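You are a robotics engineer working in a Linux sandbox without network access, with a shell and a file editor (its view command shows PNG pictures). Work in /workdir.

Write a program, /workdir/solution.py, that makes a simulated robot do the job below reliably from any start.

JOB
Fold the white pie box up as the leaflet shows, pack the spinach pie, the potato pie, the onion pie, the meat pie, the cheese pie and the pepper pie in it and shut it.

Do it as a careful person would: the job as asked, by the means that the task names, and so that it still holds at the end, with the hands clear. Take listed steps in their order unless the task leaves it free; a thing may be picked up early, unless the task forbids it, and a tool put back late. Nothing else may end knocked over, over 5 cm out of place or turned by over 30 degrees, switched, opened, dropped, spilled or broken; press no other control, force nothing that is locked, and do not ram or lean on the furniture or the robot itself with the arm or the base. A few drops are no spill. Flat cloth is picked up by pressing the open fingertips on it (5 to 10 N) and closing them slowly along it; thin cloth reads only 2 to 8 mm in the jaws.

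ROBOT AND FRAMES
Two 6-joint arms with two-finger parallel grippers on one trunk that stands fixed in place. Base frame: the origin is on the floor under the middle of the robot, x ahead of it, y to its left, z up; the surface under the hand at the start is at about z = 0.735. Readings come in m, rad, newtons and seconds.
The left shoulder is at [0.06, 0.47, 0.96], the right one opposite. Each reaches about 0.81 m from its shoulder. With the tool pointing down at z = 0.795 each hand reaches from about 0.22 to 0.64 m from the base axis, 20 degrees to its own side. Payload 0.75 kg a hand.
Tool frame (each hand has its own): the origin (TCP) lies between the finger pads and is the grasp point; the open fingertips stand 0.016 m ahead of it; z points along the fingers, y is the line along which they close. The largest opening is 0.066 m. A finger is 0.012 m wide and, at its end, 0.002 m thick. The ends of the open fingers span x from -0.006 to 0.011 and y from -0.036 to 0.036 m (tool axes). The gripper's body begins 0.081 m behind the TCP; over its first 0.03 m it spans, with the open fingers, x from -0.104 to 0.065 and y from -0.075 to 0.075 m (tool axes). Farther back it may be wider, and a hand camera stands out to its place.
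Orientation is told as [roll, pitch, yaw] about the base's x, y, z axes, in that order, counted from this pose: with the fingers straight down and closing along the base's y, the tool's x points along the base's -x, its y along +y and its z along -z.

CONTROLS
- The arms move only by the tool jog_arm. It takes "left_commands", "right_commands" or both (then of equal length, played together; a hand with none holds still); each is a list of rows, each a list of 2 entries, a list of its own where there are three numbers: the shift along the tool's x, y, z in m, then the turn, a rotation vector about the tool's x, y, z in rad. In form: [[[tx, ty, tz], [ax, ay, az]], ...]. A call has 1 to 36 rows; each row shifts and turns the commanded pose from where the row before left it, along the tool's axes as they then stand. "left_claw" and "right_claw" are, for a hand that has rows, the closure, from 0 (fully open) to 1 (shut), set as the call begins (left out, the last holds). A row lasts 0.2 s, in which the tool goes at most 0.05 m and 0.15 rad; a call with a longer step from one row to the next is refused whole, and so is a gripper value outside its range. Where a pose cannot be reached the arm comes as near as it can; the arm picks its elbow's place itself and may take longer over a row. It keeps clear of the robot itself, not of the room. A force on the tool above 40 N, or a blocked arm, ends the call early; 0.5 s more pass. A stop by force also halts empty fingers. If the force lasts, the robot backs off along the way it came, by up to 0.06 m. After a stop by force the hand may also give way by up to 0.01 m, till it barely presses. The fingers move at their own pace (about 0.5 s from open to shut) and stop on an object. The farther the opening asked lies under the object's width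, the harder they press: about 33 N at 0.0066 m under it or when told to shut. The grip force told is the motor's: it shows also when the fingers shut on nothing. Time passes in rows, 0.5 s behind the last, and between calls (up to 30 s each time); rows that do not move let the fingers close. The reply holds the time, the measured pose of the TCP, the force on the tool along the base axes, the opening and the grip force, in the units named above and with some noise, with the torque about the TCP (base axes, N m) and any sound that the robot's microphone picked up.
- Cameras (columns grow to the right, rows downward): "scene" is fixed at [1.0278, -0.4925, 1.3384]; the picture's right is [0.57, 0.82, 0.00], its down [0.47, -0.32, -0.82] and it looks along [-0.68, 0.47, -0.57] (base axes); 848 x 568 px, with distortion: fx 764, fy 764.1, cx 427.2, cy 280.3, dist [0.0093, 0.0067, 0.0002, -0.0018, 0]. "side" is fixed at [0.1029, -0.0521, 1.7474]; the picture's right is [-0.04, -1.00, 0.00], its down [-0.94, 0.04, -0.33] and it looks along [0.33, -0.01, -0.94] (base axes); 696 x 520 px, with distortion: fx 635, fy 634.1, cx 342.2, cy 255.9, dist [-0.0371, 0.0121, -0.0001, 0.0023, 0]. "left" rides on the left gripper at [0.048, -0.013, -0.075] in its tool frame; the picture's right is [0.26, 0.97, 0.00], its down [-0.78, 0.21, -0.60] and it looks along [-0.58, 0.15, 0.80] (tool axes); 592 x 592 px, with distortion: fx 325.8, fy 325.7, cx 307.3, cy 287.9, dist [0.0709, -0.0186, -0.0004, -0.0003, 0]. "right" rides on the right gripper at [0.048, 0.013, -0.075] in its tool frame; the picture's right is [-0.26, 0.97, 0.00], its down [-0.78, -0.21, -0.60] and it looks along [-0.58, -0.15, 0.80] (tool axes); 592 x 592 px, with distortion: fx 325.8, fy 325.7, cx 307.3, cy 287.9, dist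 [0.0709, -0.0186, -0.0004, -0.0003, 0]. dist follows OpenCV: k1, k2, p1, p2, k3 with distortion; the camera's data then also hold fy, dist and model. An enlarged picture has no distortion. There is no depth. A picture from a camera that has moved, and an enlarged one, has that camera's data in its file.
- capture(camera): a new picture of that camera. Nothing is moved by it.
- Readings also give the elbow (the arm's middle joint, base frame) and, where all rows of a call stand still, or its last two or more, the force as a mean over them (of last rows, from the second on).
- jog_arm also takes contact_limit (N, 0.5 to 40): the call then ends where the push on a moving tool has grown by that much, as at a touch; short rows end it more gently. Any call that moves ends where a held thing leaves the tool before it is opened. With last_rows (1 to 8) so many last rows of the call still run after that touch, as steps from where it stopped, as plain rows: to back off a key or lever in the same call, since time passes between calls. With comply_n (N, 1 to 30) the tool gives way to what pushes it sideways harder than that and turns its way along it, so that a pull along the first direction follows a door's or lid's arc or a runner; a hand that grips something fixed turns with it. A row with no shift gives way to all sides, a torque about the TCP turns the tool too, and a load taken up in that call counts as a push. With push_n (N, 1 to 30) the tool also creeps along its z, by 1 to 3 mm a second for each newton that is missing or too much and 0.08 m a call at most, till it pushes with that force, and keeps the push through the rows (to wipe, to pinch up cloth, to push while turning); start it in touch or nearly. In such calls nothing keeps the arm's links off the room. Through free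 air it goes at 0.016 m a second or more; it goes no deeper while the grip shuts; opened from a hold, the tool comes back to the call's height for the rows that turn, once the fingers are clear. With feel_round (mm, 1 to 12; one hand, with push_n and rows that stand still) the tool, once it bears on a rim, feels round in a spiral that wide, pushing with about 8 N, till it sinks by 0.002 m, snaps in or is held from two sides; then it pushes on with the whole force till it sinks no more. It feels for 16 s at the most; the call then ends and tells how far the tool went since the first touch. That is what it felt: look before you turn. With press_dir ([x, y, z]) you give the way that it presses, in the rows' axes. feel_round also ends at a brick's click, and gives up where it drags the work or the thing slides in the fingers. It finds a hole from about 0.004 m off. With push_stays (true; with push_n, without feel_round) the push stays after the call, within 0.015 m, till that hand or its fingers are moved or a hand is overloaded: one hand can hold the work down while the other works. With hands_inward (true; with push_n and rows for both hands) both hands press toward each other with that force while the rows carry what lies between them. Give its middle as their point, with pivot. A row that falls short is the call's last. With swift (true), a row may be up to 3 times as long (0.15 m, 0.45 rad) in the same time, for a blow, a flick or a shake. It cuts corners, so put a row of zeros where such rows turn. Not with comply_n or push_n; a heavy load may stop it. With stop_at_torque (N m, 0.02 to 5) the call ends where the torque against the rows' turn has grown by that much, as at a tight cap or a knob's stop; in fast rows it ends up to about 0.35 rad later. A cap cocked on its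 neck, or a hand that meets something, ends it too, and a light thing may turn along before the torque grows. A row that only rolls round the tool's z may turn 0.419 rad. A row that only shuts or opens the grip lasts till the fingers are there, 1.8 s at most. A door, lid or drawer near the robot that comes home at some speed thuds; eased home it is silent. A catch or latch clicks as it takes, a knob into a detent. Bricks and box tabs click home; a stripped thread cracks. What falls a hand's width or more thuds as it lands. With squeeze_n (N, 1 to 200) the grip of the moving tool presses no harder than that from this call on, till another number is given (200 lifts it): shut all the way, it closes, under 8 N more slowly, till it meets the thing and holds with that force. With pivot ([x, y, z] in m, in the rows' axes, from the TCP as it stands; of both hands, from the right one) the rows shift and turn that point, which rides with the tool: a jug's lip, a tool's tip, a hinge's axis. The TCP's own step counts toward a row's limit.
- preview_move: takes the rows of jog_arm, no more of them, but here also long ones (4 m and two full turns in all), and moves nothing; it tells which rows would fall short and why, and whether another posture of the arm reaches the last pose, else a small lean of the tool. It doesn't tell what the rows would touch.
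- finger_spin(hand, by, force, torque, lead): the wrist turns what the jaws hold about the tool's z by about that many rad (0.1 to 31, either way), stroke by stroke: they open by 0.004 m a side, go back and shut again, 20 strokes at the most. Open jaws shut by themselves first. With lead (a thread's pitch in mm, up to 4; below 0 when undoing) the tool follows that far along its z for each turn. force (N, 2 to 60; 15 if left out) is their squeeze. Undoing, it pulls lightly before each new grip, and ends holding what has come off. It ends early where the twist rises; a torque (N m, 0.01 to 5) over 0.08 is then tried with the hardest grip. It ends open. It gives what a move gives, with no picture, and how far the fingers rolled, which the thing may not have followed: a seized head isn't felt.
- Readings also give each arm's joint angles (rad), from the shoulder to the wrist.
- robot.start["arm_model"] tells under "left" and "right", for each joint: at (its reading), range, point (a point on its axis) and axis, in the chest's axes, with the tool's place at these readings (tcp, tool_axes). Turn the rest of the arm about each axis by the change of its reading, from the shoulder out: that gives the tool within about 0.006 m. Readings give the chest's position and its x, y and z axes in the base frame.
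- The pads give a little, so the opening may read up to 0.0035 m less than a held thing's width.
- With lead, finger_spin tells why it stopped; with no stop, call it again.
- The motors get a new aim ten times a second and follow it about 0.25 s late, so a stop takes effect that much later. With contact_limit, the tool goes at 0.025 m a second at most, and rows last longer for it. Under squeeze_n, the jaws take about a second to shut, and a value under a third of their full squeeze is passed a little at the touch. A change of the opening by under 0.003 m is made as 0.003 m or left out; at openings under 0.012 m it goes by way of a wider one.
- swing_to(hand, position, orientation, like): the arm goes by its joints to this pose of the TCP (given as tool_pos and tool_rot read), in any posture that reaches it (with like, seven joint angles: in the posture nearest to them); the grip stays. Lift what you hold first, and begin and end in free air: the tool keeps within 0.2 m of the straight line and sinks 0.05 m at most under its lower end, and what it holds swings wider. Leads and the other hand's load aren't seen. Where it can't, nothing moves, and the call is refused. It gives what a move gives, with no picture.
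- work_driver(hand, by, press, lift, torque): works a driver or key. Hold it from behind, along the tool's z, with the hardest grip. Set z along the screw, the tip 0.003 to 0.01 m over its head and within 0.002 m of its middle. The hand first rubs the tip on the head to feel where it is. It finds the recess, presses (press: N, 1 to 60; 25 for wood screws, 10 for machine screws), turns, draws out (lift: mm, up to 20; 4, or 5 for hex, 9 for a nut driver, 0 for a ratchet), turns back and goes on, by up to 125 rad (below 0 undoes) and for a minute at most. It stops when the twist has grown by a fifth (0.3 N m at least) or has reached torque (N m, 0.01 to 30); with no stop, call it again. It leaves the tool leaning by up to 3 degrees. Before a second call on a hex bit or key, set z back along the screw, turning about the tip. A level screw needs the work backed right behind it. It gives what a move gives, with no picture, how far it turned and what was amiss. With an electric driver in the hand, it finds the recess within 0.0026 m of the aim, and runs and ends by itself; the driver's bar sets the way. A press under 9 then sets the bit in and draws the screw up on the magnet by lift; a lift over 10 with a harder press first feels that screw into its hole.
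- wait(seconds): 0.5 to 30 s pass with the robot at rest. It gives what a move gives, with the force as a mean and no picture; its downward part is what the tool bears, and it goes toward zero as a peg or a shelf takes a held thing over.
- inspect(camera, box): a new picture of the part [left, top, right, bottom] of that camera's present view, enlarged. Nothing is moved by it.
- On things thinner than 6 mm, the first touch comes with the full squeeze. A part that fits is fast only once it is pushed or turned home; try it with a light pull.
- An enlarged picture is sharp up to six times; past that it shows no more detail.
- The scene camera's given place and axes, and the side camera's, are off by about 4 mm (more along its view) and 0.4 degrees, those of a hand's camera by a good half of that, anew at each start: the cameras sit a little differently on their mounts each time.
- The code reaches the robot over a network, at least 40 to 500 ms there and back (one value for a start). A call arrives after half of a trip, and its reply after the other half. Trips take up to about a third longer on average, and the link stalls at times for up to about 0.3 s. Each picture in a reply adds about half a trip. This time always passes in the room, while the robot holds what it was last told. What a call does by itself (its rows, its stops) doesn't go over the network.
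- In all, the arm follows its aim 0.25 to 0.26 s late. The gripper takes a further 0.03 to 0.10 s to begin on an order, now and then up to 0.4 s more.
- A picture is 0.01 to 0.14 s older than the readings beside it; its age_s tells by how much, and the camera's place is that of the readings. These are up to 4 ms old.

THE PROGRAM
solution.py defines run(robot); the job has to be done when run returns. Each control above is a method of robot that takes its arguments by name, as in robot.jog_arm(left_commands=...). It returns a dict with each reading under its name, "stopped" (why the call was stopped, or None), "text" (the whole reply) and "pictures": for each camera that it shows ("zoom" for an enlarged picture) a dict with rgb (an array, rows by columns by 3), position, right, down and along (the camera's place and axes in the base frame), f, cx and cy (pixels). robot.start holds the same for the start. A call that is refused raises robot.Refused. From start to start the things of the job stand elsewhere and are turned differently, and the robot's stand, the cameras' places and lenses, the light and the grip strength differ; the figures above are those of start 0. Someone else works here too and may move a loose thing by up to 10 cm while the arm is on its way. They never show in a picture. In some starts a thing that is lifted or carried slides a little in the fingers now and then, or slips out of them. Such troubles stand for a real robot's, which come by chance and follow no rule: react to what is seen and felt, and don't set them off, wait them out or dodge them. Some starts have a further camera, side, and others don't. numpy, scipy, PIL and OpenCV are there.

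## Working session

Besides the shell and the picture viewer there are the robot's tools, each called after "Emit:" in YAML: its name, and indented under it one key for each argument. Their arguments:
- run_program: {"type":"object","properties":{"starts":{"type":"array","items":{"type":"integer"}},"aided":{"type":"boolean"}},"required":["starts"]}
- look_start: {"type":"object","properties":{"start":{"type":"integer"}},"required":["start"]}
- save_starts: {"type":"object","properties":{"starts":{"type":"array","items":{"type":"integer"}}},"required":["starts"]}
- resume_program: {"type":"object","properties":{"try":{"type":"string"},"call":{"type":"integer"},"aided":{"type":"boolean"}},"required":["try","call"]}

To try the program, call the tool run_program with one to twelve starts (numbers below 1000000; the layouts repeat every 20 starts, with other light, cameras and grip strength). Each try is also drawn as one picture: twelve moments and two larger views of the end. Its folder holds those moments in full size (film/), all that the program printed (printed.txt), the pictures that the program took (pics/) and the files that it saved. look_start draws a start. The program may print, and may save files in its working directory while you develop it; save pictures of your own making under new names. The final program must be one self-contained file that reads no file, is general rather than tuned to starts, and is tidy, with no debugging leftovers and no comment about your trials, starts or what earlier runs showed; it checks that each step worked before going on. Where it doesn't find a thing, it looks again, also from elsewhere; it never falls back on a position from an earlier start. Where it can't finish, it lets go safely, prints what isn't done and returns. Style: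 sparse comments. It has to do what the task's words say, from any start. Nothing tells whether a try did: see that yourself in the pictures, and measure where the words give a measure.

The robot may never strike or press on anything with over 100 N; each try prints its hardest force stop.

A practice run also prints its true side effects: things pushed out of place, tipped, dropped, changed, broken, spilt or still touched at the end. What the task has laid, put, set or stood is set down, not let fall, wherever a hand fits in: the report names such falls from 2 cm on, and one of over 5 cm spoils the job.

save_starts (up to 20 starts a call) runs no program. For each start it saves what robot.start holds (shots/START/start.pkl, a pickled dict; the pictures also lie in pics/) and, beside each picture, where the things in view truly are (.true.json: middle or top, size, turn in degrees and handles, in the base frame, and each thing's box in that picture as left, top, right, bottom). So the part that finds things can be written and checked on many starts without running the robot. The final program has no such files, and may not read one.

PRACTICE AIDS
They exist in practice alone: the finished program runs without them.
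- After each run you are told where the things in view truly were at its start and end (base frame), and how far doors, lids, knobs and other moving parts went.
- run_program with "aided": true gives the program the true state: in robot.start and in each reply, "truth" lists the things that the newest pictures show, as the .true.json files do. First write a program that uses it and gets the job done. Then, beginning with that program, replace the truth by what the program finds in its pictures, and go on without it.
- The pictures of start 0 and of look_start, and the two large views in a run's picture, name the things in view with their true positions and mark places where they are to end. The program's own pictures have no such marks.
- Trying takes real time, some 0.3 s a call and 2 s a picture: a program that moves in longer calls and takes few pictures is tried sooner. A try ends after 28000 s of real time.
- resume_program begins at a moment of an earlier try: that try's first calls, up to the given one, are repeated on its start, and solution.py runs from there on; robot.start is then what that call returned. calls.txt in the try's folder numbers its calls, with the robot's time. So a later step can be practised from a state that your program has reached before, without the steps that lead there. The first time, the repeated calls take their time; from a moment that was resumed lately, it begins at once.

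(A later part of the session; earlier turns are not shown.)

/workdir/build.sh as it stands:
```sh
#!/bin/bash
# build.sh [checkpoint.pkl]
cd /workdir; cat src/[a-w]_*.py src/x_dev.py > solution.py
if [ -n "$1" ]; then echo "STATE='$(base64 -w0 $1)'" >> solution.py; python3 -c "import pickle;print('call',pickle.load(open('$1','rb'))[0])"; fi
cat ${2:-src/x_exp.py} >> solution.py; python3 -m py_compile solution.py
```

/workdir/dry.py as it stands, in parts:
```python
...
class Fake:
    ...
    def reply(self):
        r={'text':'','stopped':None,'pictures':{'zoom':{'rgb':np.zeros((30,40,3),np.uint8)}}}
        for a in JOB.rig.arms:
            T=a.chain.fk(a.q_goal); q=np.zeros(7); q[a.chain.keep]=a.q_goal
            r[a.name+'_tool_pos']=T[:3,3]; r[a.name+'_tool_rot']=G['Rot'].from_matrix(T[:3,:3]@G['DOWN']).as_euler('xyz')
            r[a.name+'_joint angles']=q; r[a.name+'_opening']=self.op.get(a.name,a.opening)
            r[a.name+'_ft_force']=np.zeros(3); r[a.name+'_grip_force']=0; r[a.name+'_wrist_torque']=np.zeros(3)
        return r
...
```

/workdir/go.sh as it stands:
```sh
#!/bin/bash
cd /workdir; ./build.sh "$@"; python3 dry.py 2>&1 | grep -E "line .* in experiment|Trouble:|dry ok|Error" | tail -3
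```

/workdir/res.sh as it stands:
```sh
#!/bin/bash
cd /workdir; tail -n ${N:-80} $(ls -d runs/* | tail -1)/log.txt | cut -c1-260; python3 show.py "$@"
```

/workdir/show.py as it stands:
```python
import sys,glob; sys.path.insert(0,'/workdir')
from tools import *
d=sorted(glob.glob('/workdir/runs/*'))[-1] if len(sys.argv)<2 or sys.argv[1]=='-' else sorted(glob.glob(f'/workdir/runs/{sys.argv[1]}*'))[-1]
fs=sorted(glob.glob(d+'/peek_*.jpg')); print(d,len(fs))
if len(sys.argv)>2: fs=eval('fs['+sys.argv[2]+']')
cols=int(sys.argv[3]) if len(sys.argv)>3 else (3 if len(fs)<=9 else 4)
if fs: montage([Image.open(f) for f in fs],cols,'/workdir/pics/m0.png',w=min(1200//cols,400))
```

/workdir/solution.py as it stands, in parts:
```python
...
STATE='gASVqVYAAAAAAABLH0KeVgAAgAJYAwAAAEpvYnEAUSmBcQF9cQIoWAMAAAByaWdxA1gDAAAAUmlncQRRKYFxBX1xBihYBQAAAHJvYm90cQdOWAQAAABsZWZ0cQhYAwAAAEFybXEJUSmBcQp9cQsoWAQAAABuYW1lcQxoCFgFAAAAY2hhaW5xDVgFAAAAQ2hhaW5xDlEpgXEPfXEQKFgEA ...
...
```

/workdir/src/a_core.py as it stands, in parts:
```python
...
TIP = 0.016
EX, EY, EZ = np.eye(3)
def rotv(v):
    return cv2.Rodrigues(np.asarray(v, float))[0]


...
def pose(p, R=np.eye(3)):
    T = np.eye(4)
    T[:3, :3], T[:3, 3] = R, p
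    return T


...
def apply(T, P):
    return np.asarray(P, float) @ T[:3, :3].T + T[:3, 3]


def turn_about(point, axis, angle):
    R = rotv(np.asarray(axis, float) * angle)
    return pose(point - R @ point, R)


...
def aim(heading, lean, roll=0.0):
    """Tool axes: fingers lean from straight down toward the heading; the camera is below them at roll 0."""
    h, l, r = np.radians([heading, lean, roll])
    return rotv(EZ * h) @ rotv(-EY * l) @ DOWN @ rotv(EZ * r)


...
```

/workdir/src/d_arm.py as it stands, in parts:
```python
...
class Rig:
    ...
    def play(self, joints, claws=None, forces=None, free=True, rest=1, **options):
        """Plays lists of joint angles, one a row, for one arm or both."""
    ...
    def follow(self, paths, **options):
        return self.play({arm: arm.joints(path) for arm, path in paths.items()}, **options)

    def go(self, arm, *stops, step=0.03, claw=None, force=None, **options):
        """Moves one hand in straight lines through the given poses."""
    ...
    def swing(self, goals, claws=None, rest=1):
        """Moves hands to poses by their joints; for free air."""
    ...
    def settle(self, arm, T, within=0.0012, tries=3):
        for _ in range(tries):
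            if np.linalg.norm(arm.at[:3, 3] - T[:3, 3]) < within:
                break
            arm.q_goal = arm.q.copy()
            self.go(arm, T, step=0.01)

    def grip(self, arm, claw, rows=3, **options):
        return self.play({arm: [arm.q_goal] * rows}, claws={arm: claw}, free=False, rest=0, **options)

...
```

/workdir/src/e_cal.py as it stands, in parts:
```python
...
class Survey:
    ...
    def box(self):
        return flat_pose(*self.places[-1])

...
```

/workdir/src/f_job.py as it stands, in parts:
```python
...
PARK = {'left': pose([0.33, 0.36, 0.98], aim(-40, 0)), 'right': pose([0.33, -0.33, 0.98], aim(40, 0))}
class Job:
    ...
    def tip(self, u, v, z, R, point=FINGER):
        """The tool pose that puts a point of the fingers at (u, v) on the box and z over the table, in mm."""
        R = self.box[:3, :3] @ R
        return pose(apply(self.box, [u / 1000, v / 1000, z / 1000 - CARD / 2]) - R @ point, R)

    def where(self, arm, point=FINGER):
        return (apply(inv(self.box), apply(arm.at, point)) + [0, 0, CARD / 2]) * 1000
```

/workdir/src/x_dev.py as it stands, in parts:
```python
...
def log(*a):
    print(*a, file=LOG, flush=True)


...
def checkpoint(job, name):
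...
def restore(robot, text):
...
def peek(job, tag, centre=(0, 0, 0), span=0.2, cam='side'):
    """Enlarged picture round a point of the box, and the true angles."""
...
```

```bash
cd /workdir && cat > src/x_exp.py <<'E'
def experiment(robot):
    job=restore(robot,STATE); rig=job.rig; L,R=job.left,job.right
    V=45; S=-1; C=(100*S,0,20); VB=-50
    R0=aim(-90,30); s=np.sign(R0[0,1])*S
    ori=lambda t: rotv(EY*np.radians(-t*S))@R0
    inner=lambda w=None: np.array([0.0079,-s*((L.opening if w is None else w)/2+0.0015),TIP])
    outer=lambda: np.array([0.0079,s*L.opening/2,TIP])
    RB=aim(50,42,90); sb=-np.sign(RB[2,1])
    low=lambda: np.array([0.003,sb*R.opening/2,TIP])
    def st(tag): log(tag,'in',job.where(L,inner()),'out',job.where(L,outer()),'w',round(L.opening*1000,1),rig.reply['left_grip_force'],rig.reply['left_ft_force'],'B',job.where(R,low()),rig.reply['right_ft_force'])
    t=-3.3
    T=job.tip(68*S,V,9,ori(t),inner()); L.touch=inner()
    rig.grip(R,0.65)
    W=job.tip(-148,VB,8,RB,low())
    rig.swing({L:pose([0,0,.04])@T,R:pose([0,0,.04])@W},claws={L:0}); rig.go(R,W,step=0.01); rig.go(L,T,step=0.01); rig.settle(L,T); st('over')
    F=[0,0,-12]
    see=lambda tag: (st(tag),peek(job,tag,C,0.1,'scene'))
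    rig.go(L,job.tip(68*S,V,3,ori(t),inner()),step=0.002,force=F); st('press')
    def shut(w): rig.play({L:[L.q_goal]*2},claws={L:1-w/66},forces={L:F}); st(f'shut{w}')
    shut(52)
    G=L.goal; P=apply(G,inner())
    rig.follow({L:[turn_about(P,-S*job.box[:3,1],np.radians(t))@G for t in np.linspace(0,7,6)[1:]]},forces={L:F}); see('tilt')
    B=lambda u,z: job.tip(u,VB,z,RB,low())
    rig.go(R,B(-142,3),step=0.003); rig.go(R,B(-128,3),step=0.003,free=False); see('under')
    rig.go(R,B(-126,10),step=0.003,free=False); st('up')
    shut(62); see('let go')
    def arc(a0,a1,r=35): rig.follow({R:[B(-91.5-r*np.cos(a),1.5+r*np.sin(a)) for a in np.radians(np.arange(a0,a1+1,5))]},free=False)
    arc(20,45); see('45')
    arc(45,75); see('75')
    arc(75,110,32); see('110')
    rig.go(R,B(-125,20),step=0.005); see('free')
    checkpoint(job,'a')
E
./go.sh runs/007_start13/ck_cal.pkl
```

```text
call 31
dry ok 16 calls 120 rows {'right': [array([ 0.48, -0.15,  1.9 , -2.3 ,  0.12, -2.6 ]), array([ 1.19,  0.63,  2.03,  0.01,  1.26, -0.26])], 'left': [array([ 0.41, -0.15,  1.82,  0.04,  0.37, -1.67]), array([ 0.84,  0.64,  2.03,  1.04,  1.24, -0.32])]}
```

```bash
cd /workdir && sed -i 's/aim(50,42,90)/aim(45,33,90)/' src/x_exp.py; ./go.sh runs/007_start13/ck_cal.pkl
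```

```text
call 31
    f=Fake(); G['experiment'](f); np.set_printoptions(precision=2); print('dry ok',f.n,'calls',f.rows,'rows',M)
  File "solution.py", line 785, in experiment
sol.Trouble: the right hand cannot reach [0.294, -0.025, 0.759] [1.18, 0.62, 1.89, -1.13, 0.22, 3.0]
```

Emit:
resume_program:
  try: "007_start13"
  call: 31
  aided: true

```text
start 13: the program ran to its end; ended at 80 s after 11 calls; force stops 0; side effects: pie box is still touched; pie box left side is still touched; picture: runs/021_start13/film.png
truly, at the start (base frame, m): white pie box middle [0.437, 0.024, 0.736], turned -1.0 degrees; spinach pie middle [0.407, -0.229, 0.75], turned -99.0 degrees; white pie box inside top [0.437, 0.026, 0.738], turned -1.0 degrees; potato pie middle [0.487, -0.234, 0.75], turned -90.0 degrees; onion pie middle [0.567, -0.239, 0.75], turned -81.0 degrees; meat pie middle [0.406, -0.31, 0.75], turned -99.0 degrees; cheese pie middle [0.486, -0.314, 0.75], turned -90.0 degrees; pepper pie middle [0.566, -0.319, 0.75], turned -81.0 degrees; pierced wind cover middle [0.432, -0.455, 0.77], turned -90.0 degrees; baking tray middle [0.488, -0.274, 0.739], turned -93.0 degrees; bowl grommet middle [0.337, -0.45, 0.755], turned -90.0 degrees; brass shaft sleeve middle [0.332, -0.53, 0.775], turned -90.0 degrees; clay pipe bowl middle [0.412, -0.555, 0.772], turned -90.0 degrees; white pie box inner wall middle [0.433, -0.143, 0.736], turned to 0.0 degrees (shut 90.0, open 0.0); white pie box left side middle [0.323, 0.027, 0.736], turned to 0.0 degrees (shut 90.0, open 0.0); white pie box wall top middle [0.433, -0.119, 0.736], turned to 0.0 degrees (shut 90.0, open 0.0)
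truly, at the end (base frame, m): white pie box middle [0.437, 0.024, 0.736], turned -1.0 degrees; spinach pie middle [0.407, -0.229, 0.75], turned -99.0 degrees; white pie box inside top [0.437, 0.025, 0.738], turned -1.0 degrees; potato pie middle [0.487, -0.234, 0.75], turned -90.0 degrees; onion pie middle [0.567, -0.239, 0.75], turned -81.0 degrees; meat pie middle [0.406, -0.31, 0.75], turned -99.0 degrees; cheese pie middle [0.486, -0.314, 0.75], turned -90.0 degrees; pepper pie middle [0.566, -0.319, 0.75], turned -81.0 degrees; white pie box left side middle [0.324, 0.026, 0.739], turned to 6.7 degrees (shut 90.0, open 0.0); white pie box left back ear middle [0.327, 0.144, 0.739], turned to 0.1 degrees (shut 90.0, open 0.0); white pie box left front ear middle [0.321, -0.094, 0.739], turned to 0.0 degrees (shut 90.0, open 0.0); white pie box back wall middle [0.44, 0.142, 0.737], turned to 0.0 degrees (shut 90.0, open 0.0); white pie box front wall middle [0.434, -0.095, 0.737], turned to 0.1 degrees (shut 90.0, open 0.0); white pie box wall top middle [0.434, -0.12, 0.737], turned to -0.0 degrees (shut 90.0, open 0.0); white pie box left lid wing middle [0.339, 0.26, 0.737], turned to 0.0 degrees (shut 90.0, open 0.0); white pie box inner wall middle [0.433, -0.144, 0.737], turned to -0.0 degrees (shut 90.0, open 0.0)
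truly, parts that move: white pie box inner wall turns from 90 (shut) to 0 (open) degrees: 0 at the start, 0 to 0 on the way, -0 at the end; white pie box left side turns from 90 (shut) to 0 (open) degrees: 0 at the start, 0 to 6.7 on the way, 6.7 at the end; white pie box wall top turns from 90 (shut) to 0 (open) degrees: 0 at the start, 0 to 0 on the way, -0 at the end; white pie box left lid wing turns from 90 (shut) to 0 (open) degrees: 0 at the start, 0 to 0 on the way, 0 at the end; white pie box lid flap turns from 90 (shut) to 0 (open) degrees: 0 at the start, 0 to 0 on the way, 0 at the end; white pie box lid turns from 90 (shut) to 0 (open) degrees: 0 at the start, 0 to 0 on the way, 0 at the end; white pie box left back ear turns from 90 (shut) to 0 (open) degrees: 0 at the start, 0 to 0.1 on the way, 0.1 at the end; white pie box left front ear turns from 90 (shut) to 0 (open) degrees: -0 at the start, -0 to -0 on the way, 0 at the end
EXC
```

```bash
cd /workdir && ./res.sh - : 4
```

```text
over in [-69.1  44.7   8.3] out [-136.6   44.4    4.8] w 66.1 0.1 [1.2, -1.6, 2.4] B [-146.1  -49.9    9. ] [-1.6, -5.1, 3.9]
press in [-69.6  47.2   4.2] out [-137.1   46.6    1.2] w 66.1 0.1 [-5.7, 8.6, 20.1] B [-146.2  -49.7    9. ] [-2.6, -3.5, 4.6]
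shut52 in [-78.6  45.1   3.7] out [-134.    46.     1.1] w 53.9 5.6 [-7.6, 10.0, 24.6] B [-146.3  -49.4    8.9] [-2.1, -3.2, 3.4]
tilt in [-78.7  45.4   3.4] out [-133.5   46.7    6.5] w 53.4 5.5 [-7.0, 2.1, 17.7] B [-146.3  -49.2    8.9] [-0.9, -2.4, 4.6]
@ 42 tilt [0.437, 0.024, 0.736] -1.0 0 {'left side': 6.7}
Traceback (most recent call last):
  File "solution.py", line 741, in run
    experiment(robot)
    ~~~~~~~~~~^^^^^^^
  File "solution.py", line 785, in experiment
    rig.go(R,B(-142,3),step=0.003); rig.go(R,B(-128,3),step=0.003,free=False); see('under')
    ~~~~~~^^^^^^^^^^^^^^^^^^^^^^^^
  File "solution.py", line 502, in go
    return self.follow({arm: path}, claws=None if claw is None else {arm: claw},
           ~~~~~~~~~~~^^^^^^^^^^^^^^^^^^^^^^^^^^^^^^^^^^^^^^^^^^^^^^^^^^^^^^^^^^
  File "solution.py", line 494, in follow
    return self.play({arm: arm.joints(path) for arm, path in paths.items()}, **options)
                           ~~~~~~~~~~^^^^^^
  File "solution.py", line 410, in joints
    raise Trouble(f'the {self.name} hand cannot reach {T[:3, 3].round(3).tolist()} {q.round(2).tolist()}')
<run_path>.Trouble: the right hand cannot reach [0.294, -0.025, 0.759] [1.18, 0.62, 1.89, -1.14, 0.22, 3.0]

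/workdir/runs/021_start13 1
```

View /workdir/pics/m0.png

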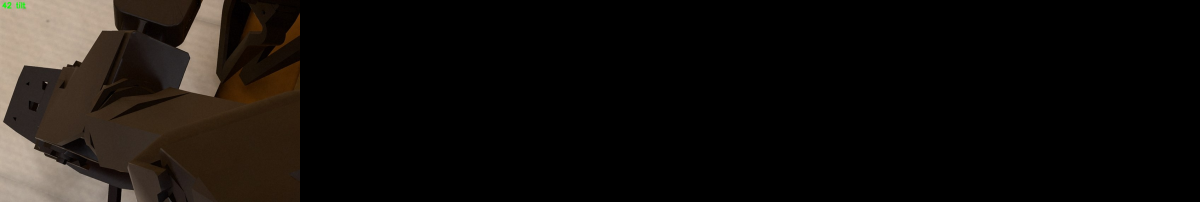

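```bash
cd /workdir && sed -i 's/aim(45,33,90)/aim(55,30,75)/; s/t=-3.3/t=-2.8/' src/x_exp.py; ./go.sh runs/007_start13/ck_cal.pkl
```

```text
call 31
dry ok 15 calls 97 rows {'right': [array([ 0.48, -0.15,  1.74, -0.59,  0.16, -0.26]), array([1.14, 0.63, 2.01, 0.01, 1.26, 2.03])], 'left': [array([ 0.41, -0.14,  1.82,  0.04,  0.38, -1.66]), array([ 0.84,  0.65,  2.03,  1.03,  1.24, -0.33])]}
```

Emit:
resume_program:
  try: "007_start13"
  call: 31
  aided: true

```text
start 13: the program ran to its end; ended at 95 s after 24 calls; force stops 0; side effects: pie box is still touched; picture: runs/022_start13/film.png
truly, at the start (base frame, m): white pie box middle [0.437, 0.024, 0.736], turned -1.0 degrees; spinach pie middle [0.407, -0.229, 0.75], turned -99.0 degrees; white pie box inside top [0.437, 0.026, 0.738], turned -1.0 degrees; potato pie middle [0.487, -0.234, 0.75], turned -90.0 degrees; onion pie middle [0.567, -0.239, 0.75], turned -81.0 degrees; meat pie middle [0.406, -0.31, 0.75], turned -99.0 degrees; cheese pie middle [0.486, -0.314, 0.75], turned -90.0 degrees; pepper pie middle [0.566, -0.319, 0.75], turned -81.0 degrees; pierced wind cover middle [0.432, -0.455, 0.77], turned -90.0 degrees; baking tray middle [0.488, -0.274, 0.739], turned -93.0 degrees; bowl grommet middle [0.337, -0.45, 0.755], turned -90.0 degrees; brass shaft sleeve middle [0.332, -0.53, 0.775], turned -90.0 degrees; clay pipe bowl middle [0.412, -0.555, 0.772], turned -90.0 degrees; white pie box inner wall middle [0.433, -0.143, 0.736], turned to 0.0 degrees (shut 90.0, open 0.0); white pie box left side middle [0.323, 0.027, 0.736], turned to 0.0 degrees (shut 90.0, open 0.0); white pie box wall top middle [0.433, -0.119, 0.736], turned to 0.0 degrees (shut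 90.0, open 0.0)
truly, at the end (base frame, m): white pie box middle [0.443, 0.026, 0.736], turned 0.0 degrees; spinach pie middle [0.407, -0.229, 0.75], turned -99.0 degrees; white pie box inside top [0.443, 0.027, 0.738], turned 0.0 degrees; potato pie middle [0.487, -0.234, 0.75], turned -90.0 degrees; onion pie middle [0.567, -0.239, 0.75], turned -81.0 degrees; meat pie middle [0.406, -0.31, 0.75], turned -99.0 degrees; cheese pie middle [0.486, -0.314, 0.75], turned -90.0 degrees; pepper pie middle [0.566, -0.319, 0.75], turned -81.0 degrees; white pie box left side middle [0.33, 0.025, 0.737], turned to 0.2 degrees (shut 90.0, open 0.0); white pie box left back ear middle [0.329, 0.143, 0.737], turned to 0.0 degrees (shut 90.0, open 0.0); white pie box left front ear middle [0.331, -0.095, 0.737], turned to 0.1 degrees (shut 90.0, open 0.0); white pie box back wall middle [0.442, 0.144, 0.737], turned to 0.0 degrees (shut 90.0, open 0.0); white pie box front wall middle [0.443, -0.093, 0.737], turned to 0.1 degrees (shut 90.0, open 0.0); white pie box wall top middle [0.444, -0.118, 0.737], turned to 0.0 degrees (shut 90.0, open 0.0); white pie box inner wall middle [0.444, -0.142, 0.737], turned to -0.0 degrees (shut 90.0, open 0.0); white pie box left lid wing middle [0.338, 0.259, 0.737], turned to 0.0 degrees (shut 90.0, open 0.0)
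truly, parts that move: white pie box inner wall turns from 90 (shut) to 0 (open) degrees: 0 at the start, 0 to 0 on the way, -0 at the end; white pie box left side turns from 90 (shut) to 0 (open) degrees: 0 at the start, 0 to 7.5 on the way, 0.2 at the end; white pie box wall top turns from 90 (shut) to 0 (open) degrees: 0 at the start, 0 to 0 on the way, 0 at the end; white pie box left lid wing turns from 90 (shut) to 0 (open) degrees: 0 at the start, 0 to 0 on the way, 0 at the end; white pie box lid flap turns from 90 (shut) to 0 (open) degrees: 0 at the start, 0 to 0 on the way, 0 at the end; white pie box lid turns from 90 (shut) to 0 (open) degrees: 0 at the start, 0 to 0 on the way, 0 at the end; white pie box left back ear turns from 90 (shut) to 0 (open) degrees: 0 at the start, 0 to 0 on the way, 0 at the end; white pie box left front ear turns from 90 (shut) to 0 (open) degrees: -0 at the start, -0 to 0.1 on the way, 0.1 at the end
```

```bash
cd /workdir && ./res.sh - : 4
```

```text
over in [-68.9  44.4   9.1] out [-136.4   44.4    6. ] w 66.1 0.2 [0.4, -0.6, 2.6] B [-146.8  -49.4    8. ] [-2.2, -4.2, 4.2]
press in [-70.5  47.3   3.7] out [-138.    47.5    1.3] w 66.1 0.2 [-6.4, 8.4, 18.5] B [-146.6  -49.2    8.1] [-1.7, -5.2, 5.5]
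shut52 in [-76.7  45.4   3.7] out [-133.    46.2    1.4] w 54.8 9.4 [-5.1, 5.8, 19.6] B [-146.5  -49.     8.2] [-0.9, -4.4, 4.5]
tilt in [-77.   45.4   3.5] out [-132.9   46.7    7.3] w 54.5 8.3 [-4.0, 1.7, 14.8] B [-146.5  -48.7    8.2] [-1.9, -3.6, 3.6]
@ 41 tilt [0.438, 0.023, 0.736] -1.0 0 {'left side': 7.4}
under in [-76.3  46.    3.4] out [-131.8   47.3    7.3] w 54.2 7.5 [-4.9, 2.1, 15.6] B [-134.4  -49.6    2.1] [-11.3, -11.7, 9.6]
@ 44 under [0.439, 0.024, 0.736] -1.0 0 {'left side': 7.3}
up in [-75.9  46.1   3.3] out [-131.1   47.2    7.2] w 53.9 6.6 [-2.2, 1.3, 14.7] B [-132.2  -50.4    3. ] [-2.0, 1.0, -9.5]
shut62 in [-73.5  45.6   3.3] out [-136.6   47.3    7.8] w 61.8 0.1 [-4.0, 0.9, 16.8] B [-125.4  -50.3    9.2] [0.3, -1.0, -7.0]
let go in [-73.5  45.6   3.3] out [-136.6   47.3    7.8] w 61.8 0.1 [-4.0, 0.9, 16.8] B [-125.4  -50.3    9.2] [0.3, -1.0, -7.0]
@ 47 let go [0.443, 0.026, 0.736] 0.0 0 {}
45 in [-73.6  45.6   3.2] out [-136.4   47.5    7.6] w 61.5 0.1 [-3.1, 1.9, 17.3] B [-116.4  -50.5   25.1] [-1.1, 0.0, -7.3]
@ 49 45 [0.443, 0.026, 0.736] 0.0 0 {}
75 in [-73.5  45.6   3.2] out [-136.3   47.5    7.6] w 61.5 0.1 [-2.5, 2.8, 17.5] B [-102.1  -51.5   33.3] [-3.8, -5.8, -0.6]
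@ 51 75 [0.443, 0.026, 0.736] 0.0 0 {}
110 in [-73.5  45.6   3.2] out [-136.3   47.5    7.6] w 61.5 0.1 [-2.2, 2.7, 17.8] B [-80.7 -49.9  31.6] [-6.3, -8.8, 2.6]
@ 53 110 [0.443, 0.026, 0.736] 0.0 0 {}
free in [-73.4  45.6   3.2] out [-136.2   47.5    7.6] w 61.5 0.1 [-3.0, 1.8, 17.8] B [-123.9  -49.5   19.7] [5.7, 10.3, -6.5]
@ 55 free [0.443, 0.026, 0.736] 0.0 0 {}
CHECKPOINT a 55
/workdir/runs/022_start13 7
```

```bash
cd /workdir && cat > src/x_exp.py <<'E'
def experiment(robot):
    job=restore(robot,STATE); rig=job.rig; A=job.right; L=job.left
    U=-108; C=(U,-110,20)
    R0=aim(0,15); s=-np.sign(R0[1,1])
    ori=lambda t: rotv(EX*np.radians(-t))@R0
    inner=lambda w=None: np.array([0.0079,-s*((A.opening if w is None else w)/2+0.0015),TIP])
    outer=lambda: np.array([0.0079,s*A.opening/2,TIP])
    def st(tag): log(tag,'in',job.where(A,inner()),'out',job.where(A,outer()),'w',round(A.opening*1000,1),rig.reply['right_grip_force'],rig.reply['right_ft_force'])
    F=[0,0,-10]
    see=lambda tag: (st(tag),peek(job,tag,C,0.1,'side'))
    def shut(w): rig.play({A:[A.q_goal]*2},claws={A:1-w/66},forces={A:F})
    def tilt(a):
        G=A.goal; P=apply(G,inner())
        rig.follow({A:[turn_about(P,-job.box[:3,0],np.radians(t))@G for t in np.linspace(0,a,int(abs(a)/2)+1)[1:]]},forces={A:F})
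    T=job.tip(U,-84,9,ori(-3),inner()); A.touch=inner()
    rig.swing({A:pose([0,0,.04])@T,L:PARK['left']},claws={A:0}); rig.go(A,T,step=0.01); rig.settle(A,T); st('over')
    rig.go(A,job.tip(U,-84,3,ori(-3),inner()),step=0.002,force=F); st('press')
    shut(59); st('shut')
    tilt(15); see('t12'); tilt(10); see('t22'); tilt(13); see('t35')
    shut(66); see('open')
    rig.go(A,pose([0,0,.01])@A.goal,job.tip(U,-86,9,ori(-2),inner()),step=0.005); see('upright')
    rig.go(A,job.tip(U,-86,3,ori(-2),inner()),step=0.002,force=F); st('press')
    for w in (56,48): shut(w); see(f'w{w}')
    tilt(25); see('t23')
    for w in (40,32): shut(w); see(f'w{w}')
    shut(60); see('open')
    checkpoint(job,'a')
E
./go.sh runs/007_start13/ck_cal.pkl
```

```text
call 31
dry ok 16 calls 103 rows {'right': [array([ 0.52, -0.1 ,  1.06, -0.45,  0.58, -0.15]), array([ 1.16,  1.01,  1.99, -0.02,  1.56,  1.31])], 'left': [array([ 0.38, -0.18,  2.04, -0.  ,  1.28, -0.27]), array([ 0.39, -0.18,  2.05, -0.  ,  1.28, -0.27])]}
```

Emit:
resume_program:
  try: "007_start13"
  call: 31
  aided: true

```text
start 13: the program ran to its end; ended at 107 s after 28 calls; force stops 0; side effects: pie box left side is still touched; picture: runs/023_start13/film.png
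truly, at the start (base frame, m): white pie box middle [0.437, 0.024, 0.736], turned -1.0 degrees; spinach pie middle [0.407, -0.229, 0.75], turned -99.0 degrees; white pie box inside top [0.437, 0.026, 0.738], turned -1.0 degrees; potato pie middle [0.487, -0.234, 0.75], turned -90.0 degrees; onion pie middle [0.567, -0.239, 0.75], turned -81.0 degrees; meat pie middle [0.406, -0.31, 0.75], turned -99.0 degrees; cheese pie middle [0.486, -0.314, 0.75], turned -90.0 degrees; pepper pie middle [0.566, -0.319, 0.75], turned -81.0 degrees; pierced wind cover middle [0.432, -0.455, 0.77], turned -90.0 degrees; baking tray middle [0.488, -0.274, 0.739], turned -93.0 degrees; bowl grommet middle [0.337, -0.45, 0.755], turned -90.0 degrees; brass shaft sleeve middle [0.332, -0.53, 0.775], turned -90.0 degrees; clay pipe bowl middle [0.412, -0.555, 0.772], turned -90.0 degrees; white pie box inner wall middle [0.433, -0.143, 0.736], turned to 0.0 degrees (shut 90.0, open 0.0); white pie box left side middle [0.323, 0.027, 0.736], turned to 0.0 degrees (shut 90.0, open 0.0); white pie box wall top middle [0.433, -0.119, 0.736], turned to 0.0 degrees (shut 90.0, open 0.0)
truly, at the end (base frame, m): white pie box middle [0.435, 0.028, 0.737], turned 1.0 degrees; spinach pie middle [0.407, -0.229, 0.75], turned -99.0 degrees; white pie box inside top [0.435, 0.03, 0.738], turned 1.0 degrees; potato pie middle [0.487, -0.234, 0.75], turned -90.0 degrees; onion pie middle [0.567, -0.239, 0.75], turned -81.0 degrees; meat pie middle [0.406, -0.31, 0.75], turned -99.0 degrees; cheese pie middle [0.486, -0.314, 0.75], turned -90.0 degrees; pepper pie middle [0.566, -0.319, 0.75], turned -81.0 degrees; white pie box left front ear middle [0.323, -0.092, 0.746], turned to 21.4 degrees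 (shut 90.0, open 0.0); white pie box front wall middle [0.436, -0.09, 0.737], turned to 0.2 degrees (shut 90.0, open 0.0); white pie box wall top middle [0.437, -0.115, 0.737], turned to -0.0 degrees (shut 90.0, open 0.0); white pie box left side middle [0.322, 0.027, 0.736], turned to -0.1 degrees (shut 90.0, open 0.0); white pie box inner wall middle [0.437, -0.139, 0.737], turned to -0.0 degrees (shut 90.0, open 0.0); white pie box right front ear middle [0.549, -0.091, 0.737], turned to 0.0 degrees (shut 90.0, open 0.0); white pie box left back ear middle [0.321, 0.144, 0.737], turned to 0.0 degrees (shut 90.0, open 0.0); baking tray middle [0.488, -0.274, 0.739], turned -93.0 degrees
truly, parts that move: white pie box inner wall turns from 90 (shut) to 0 (open) degrees: 0 at the start, 0 to 0 on the way, -0 at the end; white pie box left side turns from 90 (shut) to 0 (open) degrees: 0 at the start, -0.1 to 0 on the way, -0.1 at the end; white pie box wall top turns from 90 (shut) to 0 (open) degrees: 0 at the start, 0 to 0 on the way, -0 at the end; white pie box left lid wing turns from 90 (shut) to 0 (open) degrees: 0 at the start, 0 to 0 on the way, 0 at the end; white pie box lid flap turns from 90 (shut) to 0 (open) degrees: 0 at the start, 0 to 0 on the way, 0 at the end; white pie box lid turns from 90 (shut) to 0 (open) degrees: 0 at the start, 0 to 0 on the way, 0 at the end; white pie box left front ear turns from 90 (shut) to 0 (open) degrees: -0 at the start, -0 to 43.1 on the way, 21.4 at the end; white pie box front wall turns from 90 (shut) to 0 (open) degrees: -0 at the start, -0 to 0.2 on the way, 0.2 at the end
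```

```bash
cd /workdir && ./res.sh - : 4
```

```text
over in [-107.5  -83.8    8.2] out [-107.4 -151.3    4.6] w 66.1 0.0 [5.0, 9.1, -6.4]
press in [-109.5  -87.2    3.1] out [-109.7 -154.7    0.3] w 66.1 0.0 [-2.7, -1.3, 14.8]
shut in [-109.3  -89.6    3.1] out [-109.6 -151.4    0.4] w 60.3 4.3 [-2.8, 0.1, 17.5]
t12 in [-109.5  -89.4    3.4] out [-109.8 -149.3   15.9] w 59.7 2.0 [-2.9, -10.3, 14.5]
@ 38 t12 [0.436, 0.022, 0.737] -1.0 0 {'left front ear': 15.8}
t22 in [-109.2  -89.4    3.6] out [-109.7 -145.7   25.5] w 58.9 0.0 [-3.2, -12.8, 16.4]
@ 40 t22 [0.436, 0.022, 0.737] -1.0 0 {'left front ear': 26.2}
t35 in [-109.4  -89.1    3.4] out [-109.9 -138.7   36.3] w 58.0 0.1 [-4.9, -21.0, 21.8]
@ 42 t35 [0.436, 0.023, 0.737] -1.0 0 {'left front ear': 39.5}
open in [-109.2  -87.9    3.3] out [-108.9 -141.3   39.4] w 62.9 0.0 [-2.1, -14.7, 22.9]
@ 44 open [0.436, 0.024, 0.737] -1.0 0 {'left front ear': 14.9}
upright in [-106.8  -85.4   10.1] out [-107.4 -153.     7.8] w 66.1 0.1 [4.8, 10.7, -5.8]
@ 46 upright [0.436, 0.025, 0.737] -1.0 0 {'left front ear': 14.9}
press in [-109.6  -91.8    3.3] out [-110.4 -158.8    1.7] w 65.5 0.1 [-2.3, -0.7, 18.2]
w56 in [-109.7  -94.5    3.1] out [-109.8 -151.7    1.5] w 55.7 0.7 [-0.6, 0.7, 16.7]
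@ 49 w56 [0.436, 0.023, 0.737] -1.0 0 {'left front ear': 14.9}
w48 in [-109.1  -97.3    3.3] out [-109.7 -149.8    1.9] w 51.0 20.0 [-0.6, 2.1, 19.5]
@ 51 w48 [0.436, 0.022, 0.737] -1.0 0 {'left front ear': 15.2}
t23 in [-108.4  -97.     4.4] out [-109.2 -144.2   24. ] w 49.6 5.8 [-6.2, -18.1, 20.5]
@ 53 t23 [0.435, 0.024, 0.737] 0.0 0 {'left front ear': 39.6}
w40 in [-108.1  -97.3    6.4] out [-108.7 -141.4   24.9] w 46.4 19.9 [-1.1, -6.9, 21.6]
@ 55 w40 [0.435, 0.026, 0.737] 0.0 0 {'left front ear': 40.8}
w32 in [-107.5  -99.8    9.9] out [-108.1 -139.2   26.4] w 41.2 29.1 [-4.2, -13.3, 25.8]
@ 57 w32 [0.435, 0.028, 0.737] 1.0 0 {'left front ear': 43.1}
open in [-108.8  -90.9    3.3] out [-109.2 -145.5   26.1] w 57.7 0.0 [-1.5, -6.6, 22.2]
@ 59 open [0.435, 0.028, 0.737] 1.0 0 {'left front ear': 21.4}
CHECKPOINT a 59
/workdir/runs/023_start13 11
```

```bash
cd /workdir; ls; ls src runs; wc -l src/*
```

```text
__pycache__
build.sh
dry.py
go.sh
pics
pnp.pkl
res.sh
runs
shots
show.py
solution.py
src
start0
t_blank.py
t_cal.py
t_fing.py
t_fr2.py
t_fr3.py
t_fric.py
t_n.py
t_pnp.py
t_tr.py
tools.py
runs:
002_start2
003_start13
004_start13
004_start6
005_start0
005_start9
006_start13
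007_start13
008_start13
009_start13
010_start13
011_start13
012_start13
012_start24
012_start47
013_start13
014_start13
015_start13
016_start13
017_start13
018_start13
019_start13
020_start13
021_start13
022_start13
023_start13

src:
a_core.py
b_box.py
c_see.py
d_arm.py
e_cal.py
f_job.py
x_dev.py
x_exp.py
x_exp1.py
x_exp2.py
x_exp3.py
x_fric.py
   96 src/a_core.py
  129 src/b_box.py
  115 src/c_see.py
  185 src/d_arm.py
   64 src/e_cal.py
   50 src/f_job.py
  121 src/x_dev.py
   27 src/x_exp.py
   40 src/x_exp1.py
   29 src/x_exp2.py
   14 src/x_exp3.py
   15 src/x_fric.py
  885 total
```

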